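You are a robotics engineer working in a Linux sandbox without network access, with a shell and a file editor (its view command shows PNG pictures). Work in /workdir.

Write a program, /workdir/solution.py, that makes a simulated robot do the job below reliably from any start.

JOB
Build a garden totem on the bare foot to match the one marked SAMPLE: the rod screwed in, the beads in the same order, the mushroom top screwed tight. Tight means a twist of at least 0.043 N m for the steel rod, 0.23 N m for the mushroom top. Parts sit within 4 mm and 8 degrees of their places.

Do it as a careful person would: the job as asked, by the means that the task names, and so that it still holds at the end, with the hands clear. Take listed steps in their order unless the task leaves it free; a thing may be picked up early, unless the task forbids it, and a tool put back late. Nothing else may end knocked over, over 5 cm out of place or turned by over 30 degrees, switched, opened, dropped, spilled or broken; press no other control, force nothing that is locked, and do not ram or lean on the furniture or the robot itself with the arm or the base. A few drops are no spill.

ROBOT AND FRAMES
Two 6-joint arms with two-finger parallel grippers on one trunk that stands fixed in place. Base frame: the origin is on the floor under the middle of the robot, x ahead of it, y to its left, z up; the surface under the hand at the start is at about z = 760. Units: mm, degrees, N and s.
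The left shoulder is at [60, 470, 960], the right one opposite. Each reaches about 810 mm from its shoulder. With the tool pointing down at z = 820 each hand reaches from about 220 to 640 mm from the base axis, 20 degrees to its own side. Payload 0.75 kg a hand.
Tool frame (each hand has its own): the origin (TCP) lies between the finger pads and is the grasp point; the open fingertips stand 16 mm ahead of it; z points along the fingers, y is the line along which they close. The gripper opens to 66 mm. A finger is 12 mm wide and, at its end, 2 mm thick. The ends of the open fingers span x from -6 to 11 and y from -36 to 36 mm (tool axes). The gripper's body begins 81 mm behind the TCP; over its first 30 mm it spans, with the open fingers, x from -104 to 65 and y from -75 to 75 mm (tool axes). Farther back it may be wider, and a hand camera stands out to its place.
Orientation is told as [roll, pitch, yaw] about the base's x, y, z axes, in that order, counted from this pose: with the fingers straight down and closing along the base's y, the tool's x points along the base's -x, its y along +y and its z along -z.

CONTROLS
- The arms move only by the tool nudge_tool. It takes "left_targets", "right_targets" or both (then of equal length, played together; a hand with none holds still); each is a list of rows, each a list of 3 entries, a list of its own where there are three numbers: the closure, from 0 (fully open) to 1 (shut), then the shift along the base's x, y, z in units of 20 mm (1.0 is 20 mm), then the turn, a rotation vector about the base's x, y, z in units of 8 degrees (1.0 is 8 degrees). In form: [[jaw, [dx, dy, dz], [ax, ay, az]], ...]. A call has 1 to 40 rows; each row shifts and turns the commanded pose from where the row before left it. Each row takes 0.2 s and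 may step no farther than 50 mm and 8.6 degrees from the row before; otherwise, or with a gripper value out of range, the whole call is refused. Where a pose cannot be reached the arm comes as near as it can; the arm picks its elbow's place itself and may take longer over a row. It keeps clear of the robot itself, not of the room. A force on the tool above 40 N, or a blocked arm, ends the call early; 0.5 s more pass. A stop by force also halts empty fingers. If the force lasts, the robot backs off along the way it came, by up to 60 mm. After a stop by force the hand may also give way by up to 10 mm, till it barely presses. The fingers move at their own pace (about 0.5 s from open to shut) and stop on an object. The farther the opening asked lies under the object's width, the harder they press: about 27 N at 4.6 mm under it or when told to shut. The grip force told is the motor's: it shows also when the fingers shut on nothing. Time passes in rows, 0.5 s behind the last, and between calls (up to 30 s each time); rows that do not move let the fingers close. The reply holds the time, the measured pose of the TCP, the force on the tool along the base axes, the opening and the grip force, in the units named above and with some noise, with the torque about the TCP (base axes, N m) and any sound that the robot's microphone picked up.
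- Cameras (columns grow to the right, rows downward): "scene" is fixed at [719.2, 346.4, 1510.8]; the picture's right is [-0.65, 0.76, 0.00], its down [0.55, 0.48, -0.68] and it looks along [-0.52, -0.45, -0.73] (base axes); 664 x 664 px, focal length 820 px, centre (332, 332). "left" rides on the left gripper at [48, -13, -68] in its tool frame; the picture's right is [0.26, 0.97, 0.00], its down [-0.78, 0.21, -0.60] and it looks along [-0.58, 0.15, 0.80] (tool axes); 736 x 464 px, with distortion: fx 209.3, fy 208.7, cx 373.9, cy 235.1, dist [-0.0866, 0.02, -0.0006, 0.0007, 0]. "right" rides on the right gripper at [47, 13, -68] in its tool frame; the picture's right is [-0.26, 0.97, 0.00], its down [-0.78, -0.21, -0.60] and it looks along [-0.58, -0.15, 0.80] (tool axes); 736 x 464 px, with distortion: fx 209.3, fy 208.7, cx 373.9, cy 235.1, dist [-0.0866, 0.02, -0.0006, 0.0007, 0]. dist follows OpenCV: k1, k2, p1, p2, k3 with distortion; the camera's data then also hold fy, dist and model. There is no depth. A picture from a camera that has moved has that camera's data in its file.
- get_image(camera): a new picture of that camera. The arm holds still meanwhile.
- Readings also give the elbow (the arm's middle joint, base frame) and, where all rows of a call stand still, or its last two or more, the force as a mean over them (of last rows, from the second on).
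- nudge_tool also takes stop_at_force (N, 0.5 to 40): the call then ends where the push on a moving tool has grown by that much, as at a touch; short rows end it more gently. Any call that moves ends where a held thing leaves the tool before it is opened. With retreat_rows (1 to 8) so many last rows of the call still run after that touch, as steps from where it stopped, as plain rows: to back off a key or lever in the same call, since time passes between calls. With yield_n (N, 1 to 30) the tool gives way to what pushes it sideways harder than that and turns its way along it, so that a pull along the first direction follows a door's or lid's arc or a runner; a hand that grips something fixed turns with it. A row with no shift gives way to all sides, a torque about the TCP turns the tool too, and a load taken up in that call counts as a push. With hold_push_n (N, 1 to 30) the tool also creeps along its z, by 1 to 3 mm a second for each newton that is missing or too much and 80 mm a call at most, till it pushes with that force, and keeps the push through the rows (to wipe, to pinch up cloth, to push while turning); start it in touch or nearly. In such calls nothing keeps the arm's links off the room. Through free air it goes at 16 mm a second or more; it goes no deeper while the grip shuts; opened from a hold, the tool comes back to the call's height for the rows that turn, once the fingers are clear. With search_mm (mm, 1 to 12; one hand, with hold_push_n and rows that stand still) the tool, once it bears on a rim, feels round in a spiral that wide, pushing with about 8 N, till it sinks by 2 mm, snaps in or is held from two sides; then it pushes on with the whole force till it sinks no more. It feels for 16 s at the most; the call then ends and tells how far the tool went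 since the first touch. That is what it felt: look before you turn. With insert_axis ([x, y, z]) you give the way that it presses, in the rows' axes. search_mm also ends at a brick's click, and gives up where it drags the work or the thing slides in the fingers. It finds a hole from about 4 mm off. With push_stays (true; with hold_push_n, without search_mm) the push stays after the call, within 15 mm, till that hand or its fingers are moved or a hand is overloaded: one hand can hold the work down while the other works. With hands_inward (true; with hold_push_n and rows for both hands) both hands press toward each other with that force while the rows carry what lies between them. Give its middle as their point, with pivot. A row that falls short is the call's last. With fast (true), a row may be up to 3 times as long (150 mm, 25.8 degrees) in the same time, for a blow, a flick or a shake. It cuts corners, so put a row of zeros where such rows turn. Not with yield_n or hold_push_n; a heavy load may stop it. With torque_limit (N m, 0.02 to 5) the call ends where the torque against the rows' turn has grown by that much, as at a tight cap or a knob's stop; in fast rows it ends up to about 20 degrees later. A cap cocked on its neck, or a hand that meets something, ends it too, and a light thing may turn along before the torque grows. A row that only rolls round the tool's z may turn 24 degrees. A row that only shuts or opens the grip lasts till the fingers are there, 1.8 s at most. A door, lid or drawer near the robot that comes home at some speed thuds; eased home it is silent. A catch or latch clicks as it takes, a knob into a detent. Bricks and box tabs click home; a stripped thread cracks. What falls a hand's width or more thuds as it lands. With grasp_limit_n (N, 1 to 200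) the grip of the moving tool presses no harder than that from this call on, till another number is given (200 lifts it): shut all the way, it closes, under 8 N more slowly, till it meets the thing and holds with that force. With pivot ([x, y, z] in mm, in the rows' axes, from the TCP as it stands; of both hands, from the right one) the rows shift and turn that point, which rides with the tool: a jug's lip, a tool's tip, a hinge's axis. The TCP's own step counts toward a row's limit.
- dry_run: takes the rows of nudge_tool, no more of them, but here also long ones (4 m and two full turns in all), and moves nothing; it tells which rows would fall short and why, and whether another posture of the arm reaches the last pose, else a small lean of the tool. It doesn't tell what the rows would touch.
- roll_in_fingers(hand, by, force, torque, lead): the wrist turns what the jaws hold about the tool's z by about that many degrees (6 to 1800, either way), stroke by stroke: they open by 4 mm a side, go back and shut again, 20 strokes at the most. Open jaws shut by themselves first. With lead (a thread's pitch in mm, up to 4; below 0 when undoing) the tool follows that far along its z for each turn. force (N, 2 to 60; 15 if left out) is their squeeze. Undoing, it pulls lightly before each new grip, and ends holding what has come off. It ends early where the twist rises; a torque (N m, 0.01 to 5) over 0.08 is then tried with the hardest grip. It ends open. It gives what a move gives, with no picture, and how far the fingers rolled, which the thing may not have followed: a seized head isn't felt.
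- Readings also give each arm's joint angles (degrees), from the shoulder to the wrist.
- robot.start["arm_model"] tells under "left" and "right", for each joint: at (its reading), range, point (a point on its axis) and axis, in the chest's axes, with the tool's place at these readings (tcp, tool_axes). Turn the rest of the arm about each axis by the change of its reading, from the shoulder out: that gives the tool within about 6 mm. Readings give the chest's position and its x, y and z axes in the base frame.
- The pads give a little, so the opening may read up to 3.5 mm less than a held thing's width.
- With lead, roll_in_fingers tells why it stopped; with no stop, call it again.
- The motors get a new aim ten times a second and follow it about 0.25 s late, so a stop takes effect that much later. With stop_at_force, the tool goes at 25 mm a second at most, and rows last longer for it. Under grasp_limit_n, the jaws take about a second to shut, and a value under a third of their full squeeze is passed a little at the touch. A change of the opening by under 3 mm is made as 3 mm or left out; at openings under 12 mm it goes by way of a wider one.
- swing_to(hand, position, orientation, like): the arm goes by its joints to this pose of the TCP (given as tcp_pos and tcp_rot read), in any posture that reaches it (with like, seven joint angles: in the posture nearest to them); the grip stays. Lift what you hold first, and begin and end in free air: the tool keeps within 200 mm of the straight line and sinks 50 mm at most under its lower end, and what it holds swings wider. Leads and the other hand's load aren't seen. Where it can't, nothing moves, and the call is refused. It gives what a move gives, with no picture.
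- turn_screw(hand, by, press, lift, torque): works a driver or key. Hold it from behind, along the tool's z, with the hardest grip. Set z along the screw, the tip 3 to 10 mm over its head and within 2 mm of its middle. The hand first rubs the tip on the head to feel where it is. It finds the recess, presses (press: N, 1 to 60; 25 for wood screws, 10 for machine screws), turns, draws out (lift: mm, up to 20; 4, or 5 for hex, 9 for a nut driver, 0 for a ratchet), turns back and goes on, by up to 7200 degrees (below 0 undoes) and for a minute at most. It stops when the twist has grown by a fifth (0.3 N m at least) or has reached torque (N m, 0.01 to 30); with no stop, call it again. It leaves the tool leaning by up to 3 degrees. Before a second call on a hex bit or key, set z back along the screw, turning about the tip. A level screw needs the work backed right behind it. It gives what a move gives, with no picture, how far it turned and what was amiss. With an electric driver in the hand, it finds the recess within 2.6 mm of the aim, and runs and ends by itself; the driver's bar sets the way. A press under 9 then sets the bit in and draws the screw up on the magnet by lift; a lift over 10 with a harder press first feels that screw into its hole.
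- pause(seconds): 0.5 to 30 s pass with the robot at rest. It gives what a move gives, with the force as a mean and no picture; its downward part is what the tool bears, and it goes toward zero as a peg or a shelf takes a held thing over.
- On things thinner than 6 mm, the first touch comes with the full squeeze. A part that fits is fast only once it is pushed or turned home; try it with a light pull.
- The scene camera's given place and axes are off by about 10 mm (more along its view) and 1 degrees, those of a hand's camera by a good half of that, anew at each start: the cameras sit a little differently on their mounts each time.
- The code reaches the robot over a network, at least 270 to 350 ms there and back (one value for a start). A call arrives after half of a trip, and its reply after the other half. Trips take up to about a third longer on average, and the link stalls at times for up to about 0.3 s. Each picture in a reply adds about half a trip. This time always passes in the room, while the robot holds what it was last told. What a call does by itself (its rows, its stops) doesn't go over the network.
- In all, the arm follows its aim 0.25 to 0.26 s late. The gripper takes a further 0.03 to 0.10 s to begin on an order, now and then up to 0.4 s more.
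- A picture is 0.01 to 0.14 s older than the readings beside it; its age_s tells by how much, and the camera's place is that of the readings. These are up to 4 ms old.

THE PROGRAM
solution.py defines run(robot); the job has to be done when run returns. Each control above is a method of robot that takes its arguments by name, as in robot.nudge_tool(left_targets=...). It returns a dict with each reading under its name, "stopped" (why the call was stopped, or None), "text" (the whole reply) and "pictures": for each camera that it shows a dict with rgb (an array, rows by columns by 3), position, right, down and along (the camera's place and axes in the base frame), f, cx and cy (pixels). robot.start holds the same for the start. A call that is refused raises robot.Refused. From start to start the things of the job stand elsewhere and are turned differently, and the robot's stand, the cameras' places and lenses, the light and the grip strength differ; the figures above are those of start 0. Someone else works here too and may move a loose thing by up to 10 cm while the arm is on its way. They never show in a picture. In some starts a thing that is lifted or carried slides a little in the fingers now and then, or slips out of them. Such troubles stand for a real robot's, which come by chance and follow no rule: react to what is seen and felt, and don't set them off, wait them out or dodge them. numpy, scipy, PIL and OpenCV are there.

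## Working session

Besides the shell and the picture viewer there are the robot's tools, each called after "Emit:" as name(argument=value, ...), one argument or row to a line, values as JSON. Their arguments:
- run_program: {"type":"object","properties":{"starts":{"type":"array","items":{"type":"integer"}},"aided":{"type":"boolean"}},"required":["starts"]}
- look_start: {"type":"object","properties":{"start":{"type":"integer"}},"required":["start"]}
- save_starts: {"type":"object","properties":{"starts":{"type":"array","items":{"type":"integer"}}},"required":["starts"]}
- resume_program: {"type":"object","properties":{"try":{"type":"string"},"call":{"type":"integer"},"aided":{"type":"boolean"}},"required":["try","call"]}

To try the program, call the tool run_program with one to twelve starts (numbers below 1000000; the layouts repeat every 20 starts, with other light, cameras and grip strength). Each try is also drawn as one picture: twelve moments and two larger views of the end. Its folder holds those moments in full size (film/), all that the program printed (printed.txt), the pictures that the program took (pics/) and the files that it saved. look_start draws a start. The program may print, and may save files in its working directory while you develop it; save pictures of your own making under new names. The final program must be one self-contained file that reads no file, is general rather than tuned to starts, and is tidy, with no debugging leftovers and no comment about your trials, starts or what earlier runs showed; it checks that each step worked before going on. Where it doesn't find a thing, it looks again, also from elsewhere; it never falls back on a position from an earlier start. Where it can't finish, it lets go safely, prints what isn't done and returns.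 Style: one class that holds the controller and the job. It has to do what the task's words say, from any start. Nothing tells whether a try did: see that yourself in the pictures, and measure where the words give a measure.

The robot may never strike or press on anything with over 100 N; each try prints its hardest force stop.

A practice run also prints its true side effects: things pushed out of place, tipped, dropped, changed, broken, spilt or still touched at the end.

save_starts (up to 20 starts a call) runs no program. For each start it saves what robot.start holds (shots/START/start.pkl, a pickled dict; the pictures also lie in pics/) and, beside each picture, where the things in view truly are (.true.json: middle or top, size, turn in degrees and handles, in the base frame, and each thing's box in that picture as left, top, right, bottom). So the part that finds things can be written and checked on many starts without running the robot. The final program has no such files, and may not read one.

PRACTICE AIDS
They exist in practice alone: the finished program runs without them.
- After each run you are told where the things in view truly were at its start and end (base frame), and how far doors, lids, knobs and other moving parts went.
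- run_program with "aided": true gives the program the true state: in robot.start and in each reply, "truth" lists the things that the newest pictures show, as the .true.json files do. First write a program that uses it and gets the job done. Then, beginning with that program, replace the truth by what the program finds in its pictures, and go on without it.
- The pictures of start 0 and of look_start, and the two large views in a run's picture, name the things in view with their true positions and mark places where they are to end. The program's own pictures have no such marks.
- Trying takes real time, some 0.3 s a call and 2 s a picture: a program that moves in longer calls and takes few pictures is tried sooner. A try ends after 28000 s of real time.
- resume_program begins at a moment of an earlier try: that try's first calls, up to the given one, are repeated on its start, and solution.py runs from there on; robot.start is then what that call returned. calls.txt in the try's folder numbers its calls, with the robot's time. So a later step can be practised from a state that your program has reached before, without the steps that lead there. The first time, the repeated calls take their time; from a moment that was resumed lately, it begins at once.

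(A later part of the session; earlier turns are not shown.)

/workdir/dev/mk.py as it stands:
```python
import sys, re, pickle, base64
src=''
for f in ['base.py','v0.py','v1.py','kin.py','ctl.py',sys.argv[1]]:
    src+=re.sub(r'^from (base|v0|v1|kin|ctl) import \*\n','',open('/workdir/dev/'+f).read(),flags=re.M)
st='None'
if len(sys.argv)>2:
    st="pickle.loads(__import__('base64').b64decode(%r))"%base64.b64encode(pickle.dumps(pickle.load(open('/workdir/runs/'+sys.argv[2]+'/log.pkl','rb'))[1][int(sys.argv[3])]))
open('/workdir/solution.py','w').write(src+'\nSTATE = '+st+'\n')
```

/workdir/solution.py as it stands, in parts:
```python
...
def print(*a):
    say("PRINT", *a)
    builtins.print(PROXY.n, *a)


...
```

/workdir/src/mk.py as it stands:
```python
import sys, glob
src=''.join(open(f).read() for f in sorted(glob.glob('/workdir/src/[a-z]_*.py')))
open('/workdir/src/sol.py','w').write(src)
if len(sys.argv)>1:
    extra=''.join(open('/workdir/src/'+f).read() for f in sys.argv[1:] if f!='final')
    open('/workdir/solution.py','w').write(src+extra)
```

```bash
cd /workdir/src; python3 mk.py final; cd ..; wc solution.py; awk 'length>120{print FILENAME": "FNR": "length}' solution.py; grep -n -i -E "open\(|truth|debug|pickle|start [0-9]|trial|TODO" solution.py; python3 - <<'EOF'
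import ast,collections
src=open('/workdir/solution.py').read(); t=ast.parse(src)
names=collections.Counter()
for n in ast.walk(t):
    if isinstance(n,ast.Name) and isinstance(n.ctx,ast.Load): names[n.id]+=1
    if isinstance(n,ast.Attribute) and isinstance(n.ctx,ast.Load): names[n.attr]+=1
for n in ast.walk(t):
    if isinstance(n,ast.FunctionDef) and not names[n.name]: print('unused fn',n.name)
for n in t.body:
    if isinstance(n,ast.Assign):
        for x in ast.walk(n):
            if isinstance(x,ast.Name) and isinstance(x.ctx,ast.Store) and not names[x.id]: print('unused const',x.id)
    if isinstance(n,(ast.Import,ast.ImportFrom)):
        for a in n.names:
            if not names[a.asname or a.name]: print('unused import',a.name)
for f in ast.walk(t):
    if isinstance(f,ast.FunctionDef):
        st={x.id for x in ast.walk(f) if isinstance(x,ast.Name) and isinstance(x.ctx,ast.Store)}|{a.arg for a in f.args.args}
        ld={x.id for x in ast.walk(f) if isinstance(x,ast.Name) and isinstance(x.ctx,ast.Load)}
        u=st-ld-{'_','self'}
        if u: print(f.name,'unused local',u)
EOF
cat src/b_cam.py
```

```text
 1768 11230 90284 solution.py
517:    """A rough correction of a view that may be some degrees off, by random trials, and its merit."""
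524:    trials = chance.normal(size=(200 * rounds, 6)) * spread
526:        pixels = lens(view, (edges.points - view.eye - trials[:, None, :3]) @ (turn(trials[:, 3:]) @ view.axes))
530:        merit = agreement.mean(1) - 0.002 * ((trials / spread) ** 2).sum(1)
531:        best = trials[np.argsort(-merit)[:25]]
533:        trials = np.r_[best, best[chance.integers(0, 12, 300)] + chance.multivariate_normal(np.zeros(6), scatter, 300)]
838:    trials = chance.normal(size=(600, 6)) * spread
840:        places, axes = pose_for(trials)
844:                 - 0.005 * ((trials / spread) ** 2).sum(1))
845:        best = trials[np.argsort(-merit)[:20]]
846:        trials = np.r_[best, best[chance.integers(0, 10, 300)] + chance.normal(size=(300, 6)) * best.std(0) / 2]
unused fn __init__
# Cameras and edges

def make_view(picture):
    left, _, right = np.linalg.svd(np.array([picture[k] for k in ("right", "down", "along")], float).T)
    return Record(eye=np.array(picture["position"], float), axes=left @ right,
                  focal=np.array([picture["f"], picture.get("fy", picture["f"])]),
                  middle=np.array([picture["cx"], picture["cy"]]) - 0.5,
                  dist=np.array(picture.get("dist", [0] * 5), float),
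                  rgb=picture["rgb"].astype(np.float32))


def placed(view, eye, axes):
    return Record(**{**vars(view), "eye": eye, "axes": axes})


def shifted(view, step):
    return placed(view, view.eye + step[:3], turn(step[3:6]) @ view.axes)


def relative(view, origin, axes):
    """The same view, told in the frame that has this origin and these axes."""
    return placed(view, (view.eye - origin) @ axes, axes.T @ view.axes)


def lens(view, points):
    """Pixels of points given in the camera's own axes."""
    depth = np.maximum(points[..., 2], 1e-3)
    x, y = points[..., 0] / depth, points[..., 1] / depth
    k1, k2, p1, p2, k3 = view.dist
    r = np.minimum(x * x + y * y, 25.0)
    gain = 1 + r * (k1 + r * (k2 + r * k3))
    bent = [x * gain + 2 * p1 * x * y + p2 * (r + 2 * x * x), y * gain + p1 * (r + 2 * y * y) + 2 * p2 * x * y]
    return np.stack(bent, -1) * view.focal + view.middle


def project(view, points):
    return lens(view, (points - view.eye) @ view.axes)


def rays(view, pixels):
    way = np.c_[(pixels - view.middle) / view.focal, np.ones(len(pixels))]
    for _ in range(8):
        r = (way[:, :2] ** 2).sum(1, keepdims=True)
        way[:, :2] -= (lens(view, way) - pixels) / view.focal / (1 + r * (3 * view.dist[0] + 5 * view.dist[1] * r))
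    return unit(way @ view.axes.T)


def in_picture(view, pixels, border=3):
    return ((pixels > border) & (pixels < np.array(view.rgb.shape[1::-1]) - 1 - border)).all(-1)


def pick_up_colours(image, pixels):
    flat = pixels.reshape(len(pixels), -1, 2).astype(np.float32)
    found = cv2.remap(image, flat, None, cv2.INTER_LINEAR, borderMode=cv2.BORDER_REPLICATE)
    return found.reshape(pixels.shape[:-1] + image.shape[2:])


def covered_by(view, corners):
    """The pixels that a convex body with these corners takes up."""
    mask = np.zeros(view.rgb.shape[:2], np.uint8)
    corners = corners[(corners - view.eye) @ view.axes[:, 2] > 10]
    if len(corners):
        cv2.fillConvexPoly(mask, cv2.convexHull(project(view, corners).clip(-2000, 2000).astype(np.int32)), 1)
    return mask > 0


def tone(colour):
    """Brightness, redness against blue and greenness, all as logarithms."""
    red, green, blue = np.moveaxis(np.log(np.maximum(colour, 0) + 0.08), -1, 0)
    return np.stack([(red + green + blue) / 3, red - blue, green - (red + blue) / 2], -1)


def alike(tone_a, tone_b, sharpness=0.5):
    return np.exp(-sharpness * (((tone_a - tone_b) / TONE_SPREAD) ** 2).sum(-1))


def solid(corners, paint=None, sunk=0.0, edged=True):
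    """A convex body. It shows through what lies less than `sunk` before it."""
    hull = ConvexHull(corners)
    face, k = np.nonzero(hull.neighbors > np.arange(len(hull.neighbors))[:, None])
    middle = corners.mean(0)
    return Record(ends=corners[np.stack([hull.simplices[face, (k + 1) % 3], hull.simplices[face, (k + 2) % 3]])],
                  sides=hull.equations[np.stack([face, hull.neighbors[face, k]])],
                  walls=np.unique(hull.equations.round(5), axis=0), paint=paint, sunk=sunk, edged=edged,
                  corners=corners, middle=middle, radius=np.linalg.norm(corners - middle, axis=1).max())


def cast(solids, eye, ways):
    """For each ray, the index of the first solid it meets (or -1) and how much that face looks up."""
    nearest, which, upward = np.full(len(ways), np.inf), np.full(len(ways), -1), np.ones(len(ways))
    for index, body in enumerate(solids):
        toward = body.middle - eye
        near = np.nonzero(toward @ toward - np.maximum(ways @ toward, 0) ** 2 < body.radius ** 2)[0]
        if not len(near):
            continue
        rate = ways[near] @ body.walls[:, :3].T
        depth = -(body.walls @ np.r_[eye, 1]) / np.where(np.abs(rate) < 1e-9, 1e-9, rate)
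        entering = np.where(rate < 0, depth, -np.inf)
        enter, leave = entering.max(1), np.where(rate >= 0, depth, np.inf).min(1)
        hit = (enter < leave) & (enter > 0) & (enter - body.sunk < nearest[near])
        nearest[near[hit]], which[near[hit]] = enter[hit] - body.sunk, index
        upward[near[hit]] = body.walls[entering.argmax(1)[hit], 2]
    return which, upward


def edges_at(view, points, outward, **more):
    """Those outline points that lie in the picture, with their pixels and outward normals there."""
    pixels = project(view, points)
    along = unit(project(view, points + 0.05 * np.cross(unit(points - view.eye), outward)) - pixels)
    normals = along[:, ::-1] * [1, -1]
    normals *= np.sign(((project(view, points + 0.05 * outward) - pixels) * normals).sum(1))[:, None]
    seen = in_picture(view, pixels) & ((points - view.eye) @ view.axes[:, 2] > 10)
    return subset(Record(points=points, pixels=pixels, normals=normals, **more), seen)


def subset(edges, keep):
    return Record(**{name: value[keep] for name, value in vars(edges).items()})


def outline(solids, view, gap=3.0):
    """Points, `gap` pixels apart, on the visible outlines, with the colours expected on both sides."""
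    points, outward, owner = [], [], []
    for index, body in enumerate(solids):
        facing = body.sides @ np.r_[view.eye, 1] > 0
        start, end = body.ends[:, (facing[0] != facing[1]) & body.edged]
        toward = (start + end) / 2 - view.eye
        across = np.cross(end - start, toward)
        size = np.linalg.norm(across, axis=1) / np.maximum((toward ** 2).sum(1), 900) * view.focal[0] / gap
        passed = np.r_[0, np.cumsum(size)]
        marks = np.arange(0.5, passed[-1])
        k = np.searchsorted(passed, marks) - 1
        points.append(start[k] + ((marks - passed[k]) / size[k])[:, None] * (end - start)[k])
        outward.append(unit(across[k]) * np.sign(((points[-1] - body.middle) * across[k]).sum(1))[:, None])
        owner += [index] * len(k)
    edges = edges_at(view, np.concatenate(points), np.concatenate(outward), owner=np.array(owner, int))
    (inner, inner_up), (outer, outer_up), (beyond, _) = (
        cast(solids, view.eye, rays(view, edges.pixels + step * edges.normals)) for step in (-0.8, 0.8, 2.5))
    paints = np.array([PAINT[body.paint] for body in solids] + [PAINT[None]], float)
    edges.inside, edges.outside = (paints[which] * (SHADE + (1 - SHADE) * np.clip(up, 0, 1)[:, None])
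                                   for which, up in ((inner, inner_up), (outer, outer_up)))
    edges.behind = outer
    return subset(edges, (inner == edges.owner) & (outer != inner) & (outer == beyond))


def cross_sections(image, edges, reach):
    """The picture across each edge point, in half pixels from `reach` + 2 inside to as far outside."""
    line = edges.pixels[:, None] + np.arange(-reach - 2, reach + 2.1, 0.5)[:, None] * edges.normals[:, None]
    along = edges.normals[:, None, ::-1] * [1, -1]
    return sum(pick_up_colours(image, line + k * along) for k in (-1, 0, 1)) / 3


def slopes(sections):
    return (sections[:, 4:] + 2 * sections[:, 3:-1] - 2 * sections[:, 1:-3] - sections[:, :-4]) / 4


def best_steps(slope, full, trust):
    """Offsets and weights of the four likeliest steps in each cross section."""
    before, here, after = slope[:, 1:-3], slope[:, 2:-2], slope[:, 3:-1]
    offsets = (np.arange(here.shape[1]) - (here.shape[1] - 1) / 2) / 2
    offsets = offsets + np.clip((before - after) / np.minimum(before + after - 2 * here, -1e-9), -1, 1) / 4
    weights = np.where((here >= before) & (here > after), np.clip(here / full, 0, 1) * trust, 0)
    order = np.argsort(-weights, 1)[:, :4]
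    return np.take_along_axis(offsets, order, 1), np.take_along_axis(weights, order, 1)


def fit_edges(edges, steps, pixels_for, state, prior, blurs):
    """Moves the state so that the edge points meet their steps; returns it, its covariance, the weights."""
    offsets, strengths = steps
    rows, probe = np.arange(len(offsets)), 1e-3 * np.sqrt(np.diag(prior))
    firmness = np.linalg.inv(prior)

    def offset_for(x):
        return ((pixels_for(x) - edges.pixels) * edges.normals).sum(1)

    def match(now, blur):
        misses = offsets - now[:, None]
        weights = strengths / (1 + (misses / blur) ** 2) ** 2
        best = weights.argmax(1)
        return misses[rows, best], weights[rows, best]

    for blur in blurs:
        now = offset_for(state)
        jacobian = np.stack([offset_for(state + step) - now for step in np.diag(probe)], 1) / probe
        miss, weight = match(now, blur)
        weighted = jacobian.T * weight / max(blur, 1.0) ** 2
        covariance = np.linalg.inv(weighted @ jacobian + firmness)
        state = state + covariance @ (weighted @ miss - firmness @ state)
    return state, covariance, match(offset_for(state), 1.0)[1]


FIT_STAGES = ((8, (4, 3, 2, 1.5)), (3, (1.2, 0.8, 0.6, 0.6)))  # reach and blurs, in pixels


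# The fingers

def finger_corners(opening, back=-22.0):
    """Both fingers in the tool's frame, from their tips to z = back."""
    share = (16 - back) / 38
    tip = box((-1.0, 8.8), (0.05, 1.95), (16,))
    root = tip + share * (box((-14.4, 16.6), (3.7, 18.4), (-22,)) - tip)
    finger = np.r_[tip, root] + Y * opening / 2
    return finger, finger * [1, -1, 1]


def find_mount(view, opening):
    """Corrects a view, told in the tool's frame, by where the dark fingers show in it."""
    fingers, light = [solid(corners) for corners in finger_corners(opening)], view.rgb.max(-1)
    shade = np.percentile(light[np.any([covered_by(view, body.corners) for body in fingers], 0)], 30)
    backdrop = np.clip((cv2.GaussianBlur(light, (0, 0), 1.0) / shade - 1.4) / 1.2, 0, 1).astype(np.float32)
    spread = np.repeat([6, 0.01], 3)

    def finger_edges(step):
        found = outline(fingers, shifted(view, step))
        return subset(found, (found.points[:, 2] > -20) & (found.behind < 0))

    def sharpened(state):
        for reach, blurs in FIT_STAGES:
            edges = finger_edges(state)
            behind = cross_sections(backdrop, edges, reach)
            trust = (1 - behind[:, :-8]) * (0.2 + 0.8 * behind[:, 8:])
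            steps = best_steps(slopes(cross_sections(light, edges, reach)), shade / 3, trust)
            state, _, weights = fit_edges(edges, steps, lambda x: project(shifted(view, x), edges.points), state,
                                          np.diag(spread ** 2), blurs)
        return weights.mean() - 0.002 * ((state / spread) ** 2).sum(), state

    some, shifts = subset(finger_edges(np.zeros(6)), slice(None, None, 4)), box(*[np.arange(-22.5, 23, 1.5)] * 3)
    pixels = project(view, some.points - shifts[:, None])
    inner, outer = (pick_up_colours(backdrop, pixels + step * some.normals) for step in (-3, 3))
    contrast, fits = (outer - inner).mean(1), []
    for _ in range(6):
        shift = shifts[contrast.argmax()]
        contrast[np.linalg.norm(shifts - shift, axis=1) < 4] = -1
        fits.append(sharpened(np.r_[shift, 0, 0, 0]))
    return shifted(view, max(fits, key=lambda fit: fit[0])[1])


# The board

def board_solids():
    """The foot's four solids first, then the board's wood, then the rest."""
    rounded = np.concatenate([corner + lathe([(2.4, 0), (2.4, 15.6), (1.7, 17.3), (0.6, 18)], 8)
                              for corner in box((-37.5, 37.5), (-37.5, 37.5), (0,))])
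    disc = lathe([(32, 18), (32, FOOT_HEIGHT - 0.2)])
    stack = lathe([(25, FOOT_HEIGHT), (26, 65), (25, 180), (12, SAMPLE_HEIGHT)], 16)
    solids = [solid(rounded, "stone"), solid(disc, "stone"),
              solid(lathe([(32, FOOT_HEIGHT - 0.2), (32, FOOT_HEIGHT)]), "stone", 0.5),
              solid(lathe([(4.35, 28.2), (4.35, 28.3)], 20), "hole", 5),
              solid(box(*zip(BOARD_MIN, BOARD_MAX), (-BOARD_THICKNESS, 0)), "wood"),
              solid(box((-400, 500), (-500, 500), (-20, -BOARD_THICKNESS)), "paper", edged=False),
              solid(box((-40.2, -15.9), (-228, -142.2), (0, 0.3)), "label"),
              solid(rounded + SAMPLE, "stone"), solid(disc + SAMPLE, "stone"), solid(stack + SAMPLE, edged=False),
              solid(box((-12.6, 12.6), (-12.6, 12.6), (0, 30)) + HOLDER, "brown")]
    for corner in box((-1, 1), (-1, 1), (1,)):
        solids += [solid(box((13.1, 51), (41, 51), (0, 6.2)) * corner, "brown"),
                   solid(box((41, 51), (13.1, 41), (0, 6.2)) * corner, "brown")]
    return solids


BOARD, FOOT_SOLIDS, WOOD, SAMPLE_STACK = board_solids(), 4, 4, 9
ROD_SOCKETS = [BOARD[1].corners, BOARD[10].corners]


def measure_white(view):
    """The colour of the foot's grey in this picture, judged by the board's wood; None if little shows."""
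    pixels = box(range(4, view.rgb.shape[1], 8), range(4, view.rgb.shape[0], 8), (0,))[:, :2]
    colours = pick_up_colours(view.rgb, pixels)[cast(BOARD, view.eye, rays(view, pixels))[0] == WOOD]
    red, green, blue = colours.T
    wood = colours[(red > 90) & (red > 1.2 * blue) & (red < 1.6 * green)]
    return np.median(wood, 0) / PAINT["wood"] if len(wood) > 40 else None


def board_edges(view, solids, gap=3.0, contrast=0.08):
    edges = outline(solids, view, gap)
    known = np.array([body.paint is not None for body in solids] + [False])[edges.behind]
    return subset(edges, known & (np.abs(edges.inside - edges.outside).max(1) > contrast))


def guess_board_poses(view, count=4):
    """Likely places and turns of the board, for a view told in the base frame."""
    cell, reach = 4.0, 32
    xs, ys = np.arange(60, 900, cell), np.arange(-600, 600, cell)
    ground = box(xs, ys, (BOARD_LEVEL + 10,)).reshape(len(xs), len(ys), 3)
    pixels = project(view, ground)
    colours = pick_up_colours(cv2.GaussianBlur(view.rgb, (0, 0), 0.8), pixels)
    seen = in_picture(view, pixels) & (colours.max(-1) > 60)
    redness = np.where(seen, tone(colours / 170)[..., 1], np.median(tone(colours[seen] / 170)[:, 1]))
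    patch = box(*[np.arange(-reach, reach + 1) * cell] * 2, (0,))
    ring = (np.linalg.norm(patch, axis=1) < 75).reshape(2 * reach + 1, -1)
    scores = []
    for yaw in np.arange(0, 90, 7.5) * DEG:
        paints = cast(BOARD[:WOOD + 1] + BOARD[-8:], 2000 * Z, unit(patch @ about_z(yaw) - 2000 * Z))[0]
        stone = (paints < FOOT_SOLIDS).reshape(ring.shape)
        pattern = (stone[ring].mean() - stone) * ring
        scores.append(cv2.filter2D(np.clip(redness, *np.percentile(redness[seen], [2, 80])), -1, pattern))
    best, yaws, guesses = np.max(scores, 0), np.argmax(scores, 0) * 7.5 * DEG, []
    for _ in range(count):
        spot = np.unravel_index(best.argmax(), best.shape)
        guesses += [np.r_[ground[spot][:2], BOARD_LEVEL, wrap(yaws[spot] + k * np.pi / 2)] for k in range(4)]
        best[np.linalg.norm(ground - ground[spot], axis=-1) < 60] = -np.inf
    return guesses


def search_board(view, rounds=6):
    """A rough correction of a view that may be some degrees off, by random trials, and its merit."""
    edges = board_edges(view, BOARD, 4, 0.2)
    if len(edges.points) < 30:
        return np.zeros(6), 0.0
    inside, outside = tone(edges.inside), tone(edges.outside)
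    tones = tone(cv2.GaussianBlur(view.rgb, (0, 0), 1.5) / view.white).astype(np.float32)
    chance, spread = np.random.default_rng(0), np.repeat([8, 0.06], 3)
    trials = chance.normal(size=(200 * rounds, 6)) * spread
    for _ in range(rounds):
        pixels = lens(view, (edges.points - view.eye - trials[:, None, :3]) @ (turn(trials[:, 3:]) @ view.axes))
        inner, outer = (pick_up_colours(tones, pixels + step * edges.normals) for step in (-3, 3))
        agreement = (alike(inner, inside, 0.25) * alike(outer, outside, 0.25)
                     - alike(inner, outside, 0.25) * alike(outer, inside, 0.25))
        merit = agreement.mean(1) - 0.002 * ((trials / spread) ** 2).sum(1)
        best = trials[np.argsort(-merit)[:25]]
        scatter = np.cov(best.T) * 0.4 + np.diag((spread * 0.05) ** 2)
        trials = np.r_[best, best[chance.integers(0, 12, 300)] + chance.multivariate_normal(np.zeros(6), scatter, 300)]
    return best[0], merit.max()


def fit_board(view, solids, step, prior):
    """Fits the view's correction (six numbers) and the loose foot's shift and turn in its cleats (three)."""
    state, covariance, weights = np.r_[step, 0, 0, 0], prior, np.zeros(0)

    def pixels_for(x):
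        on_foot = (edges.owner < FOOT_SOLIDS)[:, None]
        return project(shifted(view, x), np.where(on_foot, edges.points @ about_z(-x[8]) + x[6:] * FLAT, edges.points))

    for reach, blurs in FIT_STAGES:
        edges = board_edges(shifted(view, state), solids)
        if len(edges.points) < 10:
            break
        edges.pixels = pixels_for(state)
        sections = cross_sections(view.rgb, edges, reach) / view.white
        change = edges.outside - edges.inside
        change = unit(change - 0.7 * change.mean(1, keepdims=True))
        change -= 0.5 * change.mean(1, keepdims=True)
        tones = tone(sections)
        trust = (alike(tones[:, :-8], tone(edges.inside)[:, None], 0.25)
                 * alike(tones[:, 8:], tone(edges.outside)[:, None], 0.25))
        steps = best_steps(slopes((sections * change[:, None]).sum(-1)), 0.03, trust)
        state, covariance, weights = fit_edges(edges, steps, pixels_for, state, prior, blurs)
        weights = weights[np.median(sections.max(-1), 1) > 0.35]
    return state, covariance, weights.sum() / (len(weights) + 40)
```

```bash
cd /workdir/src; sed -i 's/by random trials, and its merit/by a random search, and its merit/; s/\btrials\b/draws/g' b_cam.py c_parts.py; python3 mk.py final; cd ..; grep -n -c draws solution.py; awk 'length>120' solution.py; python3 -c "import solution; print('ok')"; mkdir -p src/keep/v047; cp src/[a-e]_*.py solution.py src/keep/v047/; md5sum solution.py
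```

```text
10
ok
06ab3947da90d64ed7f9d6e0c38d5799  solution.py
```

Emit:
run_program(
  starts=[1010,1011,1012,1013,1014,1015,1016,1017,1018,1019],
  aided=false,
)

```text
start 1010: the program ran to its end; ended at 776 s after 419 calls; force stops 0; side effects: none; picture: runs/047_start1010/film.png
truly, at the start (base frame, mm): blue bead middle [306.0, -134.0, 785.0], turned 2.0 degrees; yellow bead middle [425.0, 201.0, 773.0], turned 107.0 degrees; green bead middle [470.0, -150.0, 788.0], turned -137.0 degrees; pink bead middle [267.0, 134.0, 773.0], turned 167.0 degrees; purple bead middle [416.0, 123.0, 783.0], turned -10.0 degrees; steel rod middle [415.0, -135.0, 842.0], turned -90.0 degrees; mushroom top middle [298.0, -27.0, 790.0], turned -89.0 degrees; bare totem foot middle [425.0, -50.0, 785.0], turned -90.0 degrees; totem board middle [395.0, -50.0, 780.0], turned -90.0 degrees; sample totem middle [457.0, -235.0, 866.0], turned -90.0 degrees; phone middle [659.0, 183.0, 765.0], turned -126.0 degrees
truly, at the end (base frame, mm): blue bead middle [426.0, -51.0, 815.0], turned 15.0 degrees; yellow bead middle [425.0, -50.0, 838.0], turned -2.0 degrees; green bead middle [425.0, -51.0, 863.0], turned -46.0 degrees; pink bead middle [426.0, -51.0, 889.0], turned -41.0 degrees; purple bead middle [426.0, -51.0, 909.0], turned -19.0 degrees; mushroom top middle [425.0, -50.0, 942.0], turned -166.0 degrees; sample totem middle [457.0, -235.0, 866.0], turned -90.0 degrees
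truly, parts that move: phone side button slides from 0 (shut) to 1 (open) mm: -0 at the start, -0 to -0 on the way, -0 at the end

start 1011: the program ran to its end; ended at 1059 s after 507 calls; force stops 0; side effects: none; picture: runs/047_start1011/film.png
truly, at the start (base frame, mm): blue bead middle [376.0, -123.0, 783.0], turned 149.0 degrees; yellow bead middle [515.0, 275.0, 768.0], turned 118.0 degrees; green bead middle [408.0, -205.0, 788.0], turned -90.0 degrees; pink bead middle [436.0, 148.0, 778.0], turned 105.0 degrees; purple bead middle [439.0, 23.0, 783.0], turned 107.0 degrees; steel rod middle [515.0, -85.0, 842.0], turned -90.0 degrees; mushroom top middle [540.0, 128.0, 790.0], turned -49.0 degrees; sample totem middle [557.0, -185.0, 866.0], turned -90.0 degrees; totem board middle [495.0, 0.0, 780.0], turned -90.0 degrees; bare totem foot middle [525.0, 0.0, 785.0], turned -90.0 degrees
truly, at the end (base frame, mm): blue bead middle [525.0, 0.0, 815.0], turned -152.0 degrees; yellow bead middle [525.0, 0.0, 838.0], turned -24.0 degrees; green bead middle [526.0, 0.0, 863.0], turned 168.0 degrees; pink bead middle [526.0, 1.0, 889.0], turned 177.0 degrees; purple bead middle [526.0, 1.0, 909.0], turned 49.0 degrees; mushroom top middle [526.0, 0.0, 942.0], turned -148.0 degrees

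start 1012: the program ran to its end; ended at 666 s after 383 calls; force stops 0; side effects: none; picture: runs/047_start1012/film.png
truly, at the start (base frame, mm): blue bead middle [323.0, 215.0, 782.0], turned 130.0 degrees; yellow bead middle [344.0, 96.0, 778.0], turned 158.0 degrees; green bead middle [351.0, -105.0, 788.0], turned -94.0 degrees; pink bead middle [559.0, 347.0, 774.0], turned -3.0 degrees; purple bead middle [430.0, -81.0, 783.0], turned -153.0 degrees; steel rod middle [465.0, 15.0, 842.0], turned -90.0 degrees; mushroom top middle [518.0, 209.0, 790.0], turned 74.0 degrees; bare totem foot middle [475.0, 100.0, 785.0], turned -90.0 degrees; totem board middle [445.0, 100.0, 780.0], turned -90.0 degrees; sample totem middle [507.0, -85.0, 866.0], turned -90.0 degrees
truly, at the end (base frame, mm): blue bead middle [475.0, 99.0, 815.0], turned -122.0 degrees; yellow bead middle [475.0, 100.0, 838.0], turned 173.0 degrees; green bead middle [475.0, 100.0, 863.0], turned -69.0 degrees; pink bead middle [475.0, 98.0, 889.0], turned -97.0 degrees; purple bead middle [475.0, 99.0, 909.0], turned -163.0 degrees; mushroom top middle [475.0, 99.0, 942.0], turned -13.0 degrees

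start 1013: the program ran to its end; ended at 1255 s after 621 calls; force stops 0; side effects: none; picture: runs/047_start1013/film.png
truly, at the start (base frame, mm): blue bead middle [520.0, -38.0, 785.0], turned 10.0 degrees; yellow bead middle [451.0, 124.0, 768.0], turned 1.0 degrees; green bead middle [511.0, -130.0, 788.0], turned 46.0 degrees; pink bead middle [417.0, -93.0, 776.0], turned 41.0 degrees; purple bead middle [584.0, -288.0, 773.0], turned 37.0 degrees; steel rod middle [672.0, -156.0, 842.0], turned -45.0 degrees; mushroom top middle [346.0, 50.0, 780.0], turned -104.0 degrees; totem board middle [598.0, -110.0, 780.0], turned -45.0 degrees; bare totem foot middle [619.0, -88.0, 785.0], turned -45.0 degrees
truly, at the end (base frame, mm): blue bead middle [620.0, -88.0, 815.0], turned 59.0 degrees; yellow bead middle [621.0, -88.0, 838.0], turned -89.0 degrees; green bead middle [621.0, -88.0, 863.0], turned 105.0 degrees; pink bead middle [620.0, -88.0, 889.0], turned -108.0 degrees; purple bead middle [620.0, -88.0, 909.0], turned 21.0 degrees; steel rod middle [621.0, -88.0, 862.0], turned -37.0 degrees; mushroom top middle [621.0, -88.0, 942.0], turned 128.0 degrees
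Trouble: stopped in row 4 (right hand): the held thing left the tool; the commanded pose is now the measured one
Trouble: stopped in row 7 (left hand): the held thing left the tool; the commanded pose is now the measured one
Trouble: stopped in row 8 (right hand): the held thing left the tool; the commanded pose is now the measured one

start 1014: the program ran to its end; ended at 873 s after 448 calls; force stops 0; side effects: none; picture: runs/047_start1014/film.png
truly, at the start (base frame, mm): blue bead middle [372.0, -32.0, 781.0], turned 61.0 degrees; yellow bead middle [373.0, 318.0, 768.0], turned -120.0 degrees; green bead middle [463.0, -209.0, 778.0], turned 92.0 degrees; pink bead middle [437.0, 138.0, 778.0], turned -8.0 degrees; purple bead middle [404.0, -162.0, 783.0], turned 52.0 degrees; steel rod middle [515.0, -35.0, 842.0], turned -90.0 degrees; mushroom top middle [530.0, 200.0, 790.0], turned 168.0 degrees; sample totem middle [557.0, -135.0, 866.0], turned -90.0 degrees; totem board middle [495.0, 50.0, 780.0], turned -90.0 degrees; bare totem foot middle [525.0, 50.0, 785.0], turned -90.0 degrees
truly, at the end (base frame, mm): blue bead middle [526.0, 50.0, 815.0], turned 168.0 degrees; yellow bead middle [527.0, 51.0, 838.0], turned 99.0 degrees; green bead middle [526.0, 50.0, 863.0], turned 6.0 degrees; pink bead middle [526.0, 51.0, 889.0], turned 20.0 degrees; purple bead middle [526.0, 50.0, 909.0], turned 70.0 degrees; mushroom top middle [526.0, 51.0, 942.0], turned 96.0 degrees

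start 1015: the program ran to its end; ended at 707 s after 392 calls; force stops 0; side effects: none; picture: runs/047_start1015/film.png
truly, at the start (base frame, mm): blue bead middle [270.0, -115.0, 781.0], turned 17.0 degrees; yellow bead middle [418.0, 150.0, 778.0], turned 135.0 degrees; green bead middle [477.0, -33.0, 788.0], turned -153.0 degrees; pink bead middle [465.0, 260.0, 778.0], turned 30.0 degrees; purple bead middle [498.0, 128.0, 783.0], turned 85.0 degrees; steel rod middle [415.0, -35.0, 842.0], turned -90.0 degrees; mushroom top middle [309.0, 10.0, 790.0], turned -51.0 degrees; bare totem foot middle [425.0, 50.0, 785.0], turned -90.0 degrees; totem board middle [395.0, 50.0, 780.0], turned -90.0 degrees; sample totem middle [457.0, -135.0, 866.0], turned -90.0 degrees
truly, at the end (base frame, mm): blue bead middle [425.0, 49.0, 815.0], turned 99.0 degrees; yellow bead middle [425.0, 49.0, 838.0], turned 142.0 degrees; green bead middle [424.0, 50.0, 863.0], turned -179.0 degrees; pink bead middle [424.0, 49.0, 889.0], turned 17.0 degrees; purple bead middle [424.0, 50.0, 909.0], turned 139.0 degrees; mushroom top middle [425.0, 49.0, 941.0], turned -138.0 degrees

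start 1016: the program ran to its end; ended at 926 s after 476 calls; force stops 0; side effects: none; picture: runs/047_start1016/film.png
truly, at the start (base frame, mm): blue bead middle [392.0, -211.0, 775.0], turned 66.0 degrees; yellow bead middle [591.0, -32.0, 778.0], turned -83.0 degrees; green bead middle [401.0, -43.0, 788.0], turned -156.0 degrees; pink bead middle [432.0, 75.0, 778.0], turned 106.0 degrees; purple bead middle [353.0, 85.0, 773.0], turned 170.0 degrees; steel rod middle [515.0, -35.0, 842.0], turned -90.0 degrees; mushroom top middle [542.0, 201.0, 790.0], turned 13.0 degrees; sample totem middle [557.0, -135.0, 866.0], turned -90.0 degrees; totem board middle [495.0, 50.0, 780.0], turned -90.0 degrees; bare totem foot middle [525.0, 50.0, 785.0], turned -90.0 degrees
truly, at the end (base frame, mm): blue bead middle [526.0, 51.0, 815.0], turned -149.0 degrees; yellow bead middle [525.0, 50.0, 838.0], turned -36.0 degrees; green bead middle [526.0, 51.0, 863.0], turned -140.0 degrees; pink bead middle [526.0, 51.0, 889.0], turned 86.0 degrees; purple bead middle [526.0, 51.0, 909.0], turned 126.0 degrees; mushroom top middle [526.0, 51.0, 942.0], turned -55.0 degrees

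start 1017: the program ran to its end; ended at 863 s after 442 calls; force stops 0; side effects: none; picture: runs/047_start1017/film.png
truly, at the start (base frame, mm): blue bead middle [380.0, -9.0, 785.0], turned -143.0 degrees; yellow bead middle [562.0, 151.0, 776.0], turned -70.0 degrees; green bead middle [370.0, -108.0, 788.0], turned -104.0 degrees; pink bead middle [340.0, 303.0, 773.0], turned 85.0 degrees; purple bead middle [366.0, 98.0, 783.0], turned 127.0 degrees; steel rod middle [465.0, -35.0, 842.0], turned -90.0 degrees; mushroom top middle [436.0, 251.0, 790.0], turned -152.0 degrees; sample totem middle [507.0, -135.0, 866.0], turned -90.0 degrees; bare totem foot middle [475.0, 50.0, 785.0], turned -90.0 degrees; totem board middle [445.0, 50.0, 780.0], turned -90.0 degrees; phone middle [709.0, 283.0, 765.0], turned -126.0 degrees
truly, at the end (base frame, mm): blue bead middle [476.0, 51.0, 815.0], turned -158.0 degrees; yellow bead middle [476.0, 50.0, 838.0], turned -84.0 degrees; green bead middle [475.0, 50.0, 863.0], turned -89.0 degrees; pink bead middle [475.0, 51.0, 889.0], turned -65.0 degrees; purple bead middle [476.0, 51.0, 909.0], turned 132.0 degrees; mushroom top middle [476.0, 51.0, 942.0], turned 143.0 degrees

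start 1018: the program ran to its end; ended at 836 s after 465 calls; force stops 0; side effects: none; picture: runs/047_start1018/film.png
truly, at the start (base frame, mm): blue bead middle [295.0, -80.0, 785.0], turned 80.0 degrees; yellow bead middle [365.0, 55.0, 778.0], turned 179.0 degrees; green bead middle [474.0, -141.0, 788.0], turned 85.0 degrees; pink bead middle [349.0, 211.0, 768.0], turned -41.0 degrees; purple bead middle [264.0, 96.0, 773.0], turned 149.0 degrees; steel rod middle [415.0, -135.0, 842.0], turned -90.0 degrees; mushroom top middle [566.0, 131.0, 781.0], turned -69.0 degrees; sample totem middle [457.0, -235.0, 866.0], turned -90.0 degrees; bare totem foot middle [425.0, -50.0, 785.0], turned -90.0 degrees; totem board middle [395.0, -50.0, 780.0], turned -90.0 degrees; phone middle [659.0, 183.0, 765.0], turned -126.0 degrees
truly, at the end (base frame, mm): blue bead middle [425.0, -50.0, 815.0], turned 72.0 degrees; yellow bead middle [425.0, -49.0, 838.0], turned 170.0 degrees; green bead middle [425.0, -51.0, 863.0], turned -175.0 degrees; pink bead middle [424.0, -50.0, 889.0], turned 177.0 degrees; purple bead middle [425.0, -49.0, 909.0], turned -72.0 degrees; steel rod middle [425.0, -50.0, 862.0], turned -98.0 degrees; mushroom top middle [425.0, -50.0, 942.0], turned 8.0 degrees; sample totem middle [457.0, -235.0, 866.0], turned -90.0 degrees
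truly, parts that move: phone side button slides from 0 (shut) to 1 (open) mm: -0 at the start, -0 to -0 on the way, -0 at the end
Trouble: stopped in row 5 (left hand): the held thing left the tool; the commanded pose is now the measured one

start 1019: the program ran to its end; ended at 1394 s after 654 calls; force stops 0; side effects: none; picture: runs/047_start1019/film.png
truly, at the start (base frame, mm): blue bead middle [614.0, -295.0, 782.0], turned -63.0 degrees; yellow bead middle [544.0, -25.0, 778.0], turned -71.0 degrees; green bead middle [528.0, -163.0, 788.0], turned -105.0 degrees; pink bead middle [333.0, 26.0, 768.0], turned -122.0 degrees; purple bead middle [443.0, -141.0, 773.0], turned -92.0 degrees; steel rod middle [672.0, -156.0, 842.0], turned -45.0 degrees; mushroom top middle [480.0, 77.0, 790.0], turned 172.0 degrees; bare totem foot middle [619.0, -88.0, 785.0], turned -45.0 degrees; totem board middle [598.0, -110.0, 780.0], turned -45.0 degrees; phone middle [619.0, 242.0, 765.0], turned -81.0 degrees; sample totem middle [772.0, -197.0, 866.0], turned -45.0 degrees
truly, at the end (base frame, mm): blue bead middle [621.0, -86.0, 815.0], turned 44.0 degrees; yellow bead middle [620.0, -87.0, 838.0], turned 63.0 degrees; green bead middle [620.0, -86.0, 863.0], turned 180.0 degrees; pink bead middle [620.0, -87.0, 889.0], turned -155.0 degrees; purple bead middle [620.0, -87.0, 909.0], turned -118.0 degrees; steel rod middle [621.0, -87.0, 862.0], turned -39.0 degrees; mushroom top middle [621.0, -87.0, 942.0], turned 54.0 degrees
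Trouble: the yellow bead doesn't go in
Trouble: the right arm doesn't get where it should
```

View /workdir/runs/047_start1013/film.png

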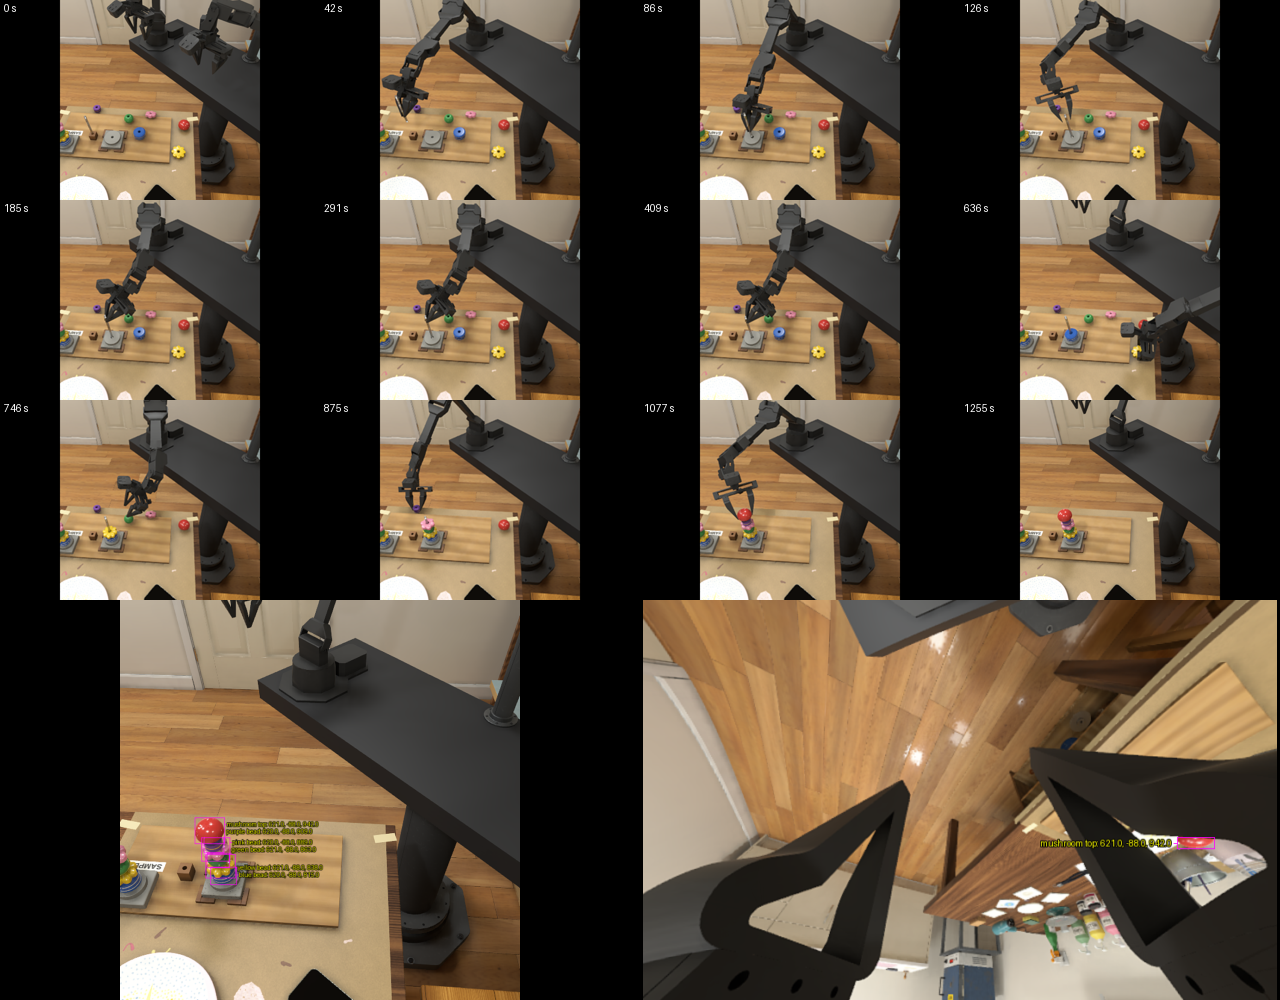

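```bash
cd /workdir; ls runs/047_start1013/film; for s in 1010 1011 1012 1013 1014 1015 1016 1017 1018 1019; do echo "$s: $(cat runs/047_start$s/printed.txt | wc -l) lines; $(tail -1 runs/047_start$s/calls.txt)"; done
```

```text
00_0s.png
01_42s.png
02_86s.png
03_126s.png
04_185s.png
05_291s.png
06_409s.png
07_636s.png
08_746s.png
09_875s.png
10_1077s.png
11_1255s.png
1010: 0 lines; 419 775.5 s nudge_tool
1011: 0 lines; 507 1058.5 s nudge_tool
1012: 0 lines; 383 665.9 s nudge_tool
1013: 3 lines; 621 1254.6 s nudge_tool
1014: 0 lines; 448 873.1 s nudge_tool
1015: 0 lines; 392 706.5 s nudge_tool
1016: 0 lines; 476 925.6 s nudge_tool
1017: 0 lines; 442 862.8 s nudge_tool
1018: 1 lines; 465 836.2 s nudge_tool
1019: 2 lines; 654 1393.8 s nudge_tool
```

```bash
cd /workdir; python3 - <<'EOF'
import cv2,glob,numpy as np
ims=[]
for s in range(1010,1020):
    f=sorted(glob.glob(f'runs/047_start{s}/film/11_*'))[0]
    im=cv2.imread(f)
    hsv=cv2.cvtColor(im,cv2.COLOR_BGR2HSV)
    m=((hsv[...,0]<5)|(hsv[...,0]>175))&(hsv[...,1]>150)&(hsv[...,2]>120)
    m=cv2.morphologyEx(m.astype(np.uint8),cv2.MORPH_OPEN,np.ones((7,7)))
    ys,xs=np.nonzero(m); cx,cy=int(xs.mean()),int(ys.mean())+45
    p=cv2.copyMakeBorder(im,200,200,200,200,cv2.BORDER_CONSTANT)
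    c=p[cy+200-130:cy+200+130,cx+200-160:cx+200+160]
    c=cv2.resize(c,None,fx=1.25,fy=1.25,interpolation=cv2.INTER_CUBIC)
    cv2.putText(c,str(s),(5,20),0,0.7,(255,255,255),2); ims.append(c)
ims+= [ims[0]*0]*2
cv2.imwrite('pics/ends047.png',np.vstack([np.hstack(ims[i:i+4]) for i in (0,4,8)]))
EOF
```

```text
(no output)
```

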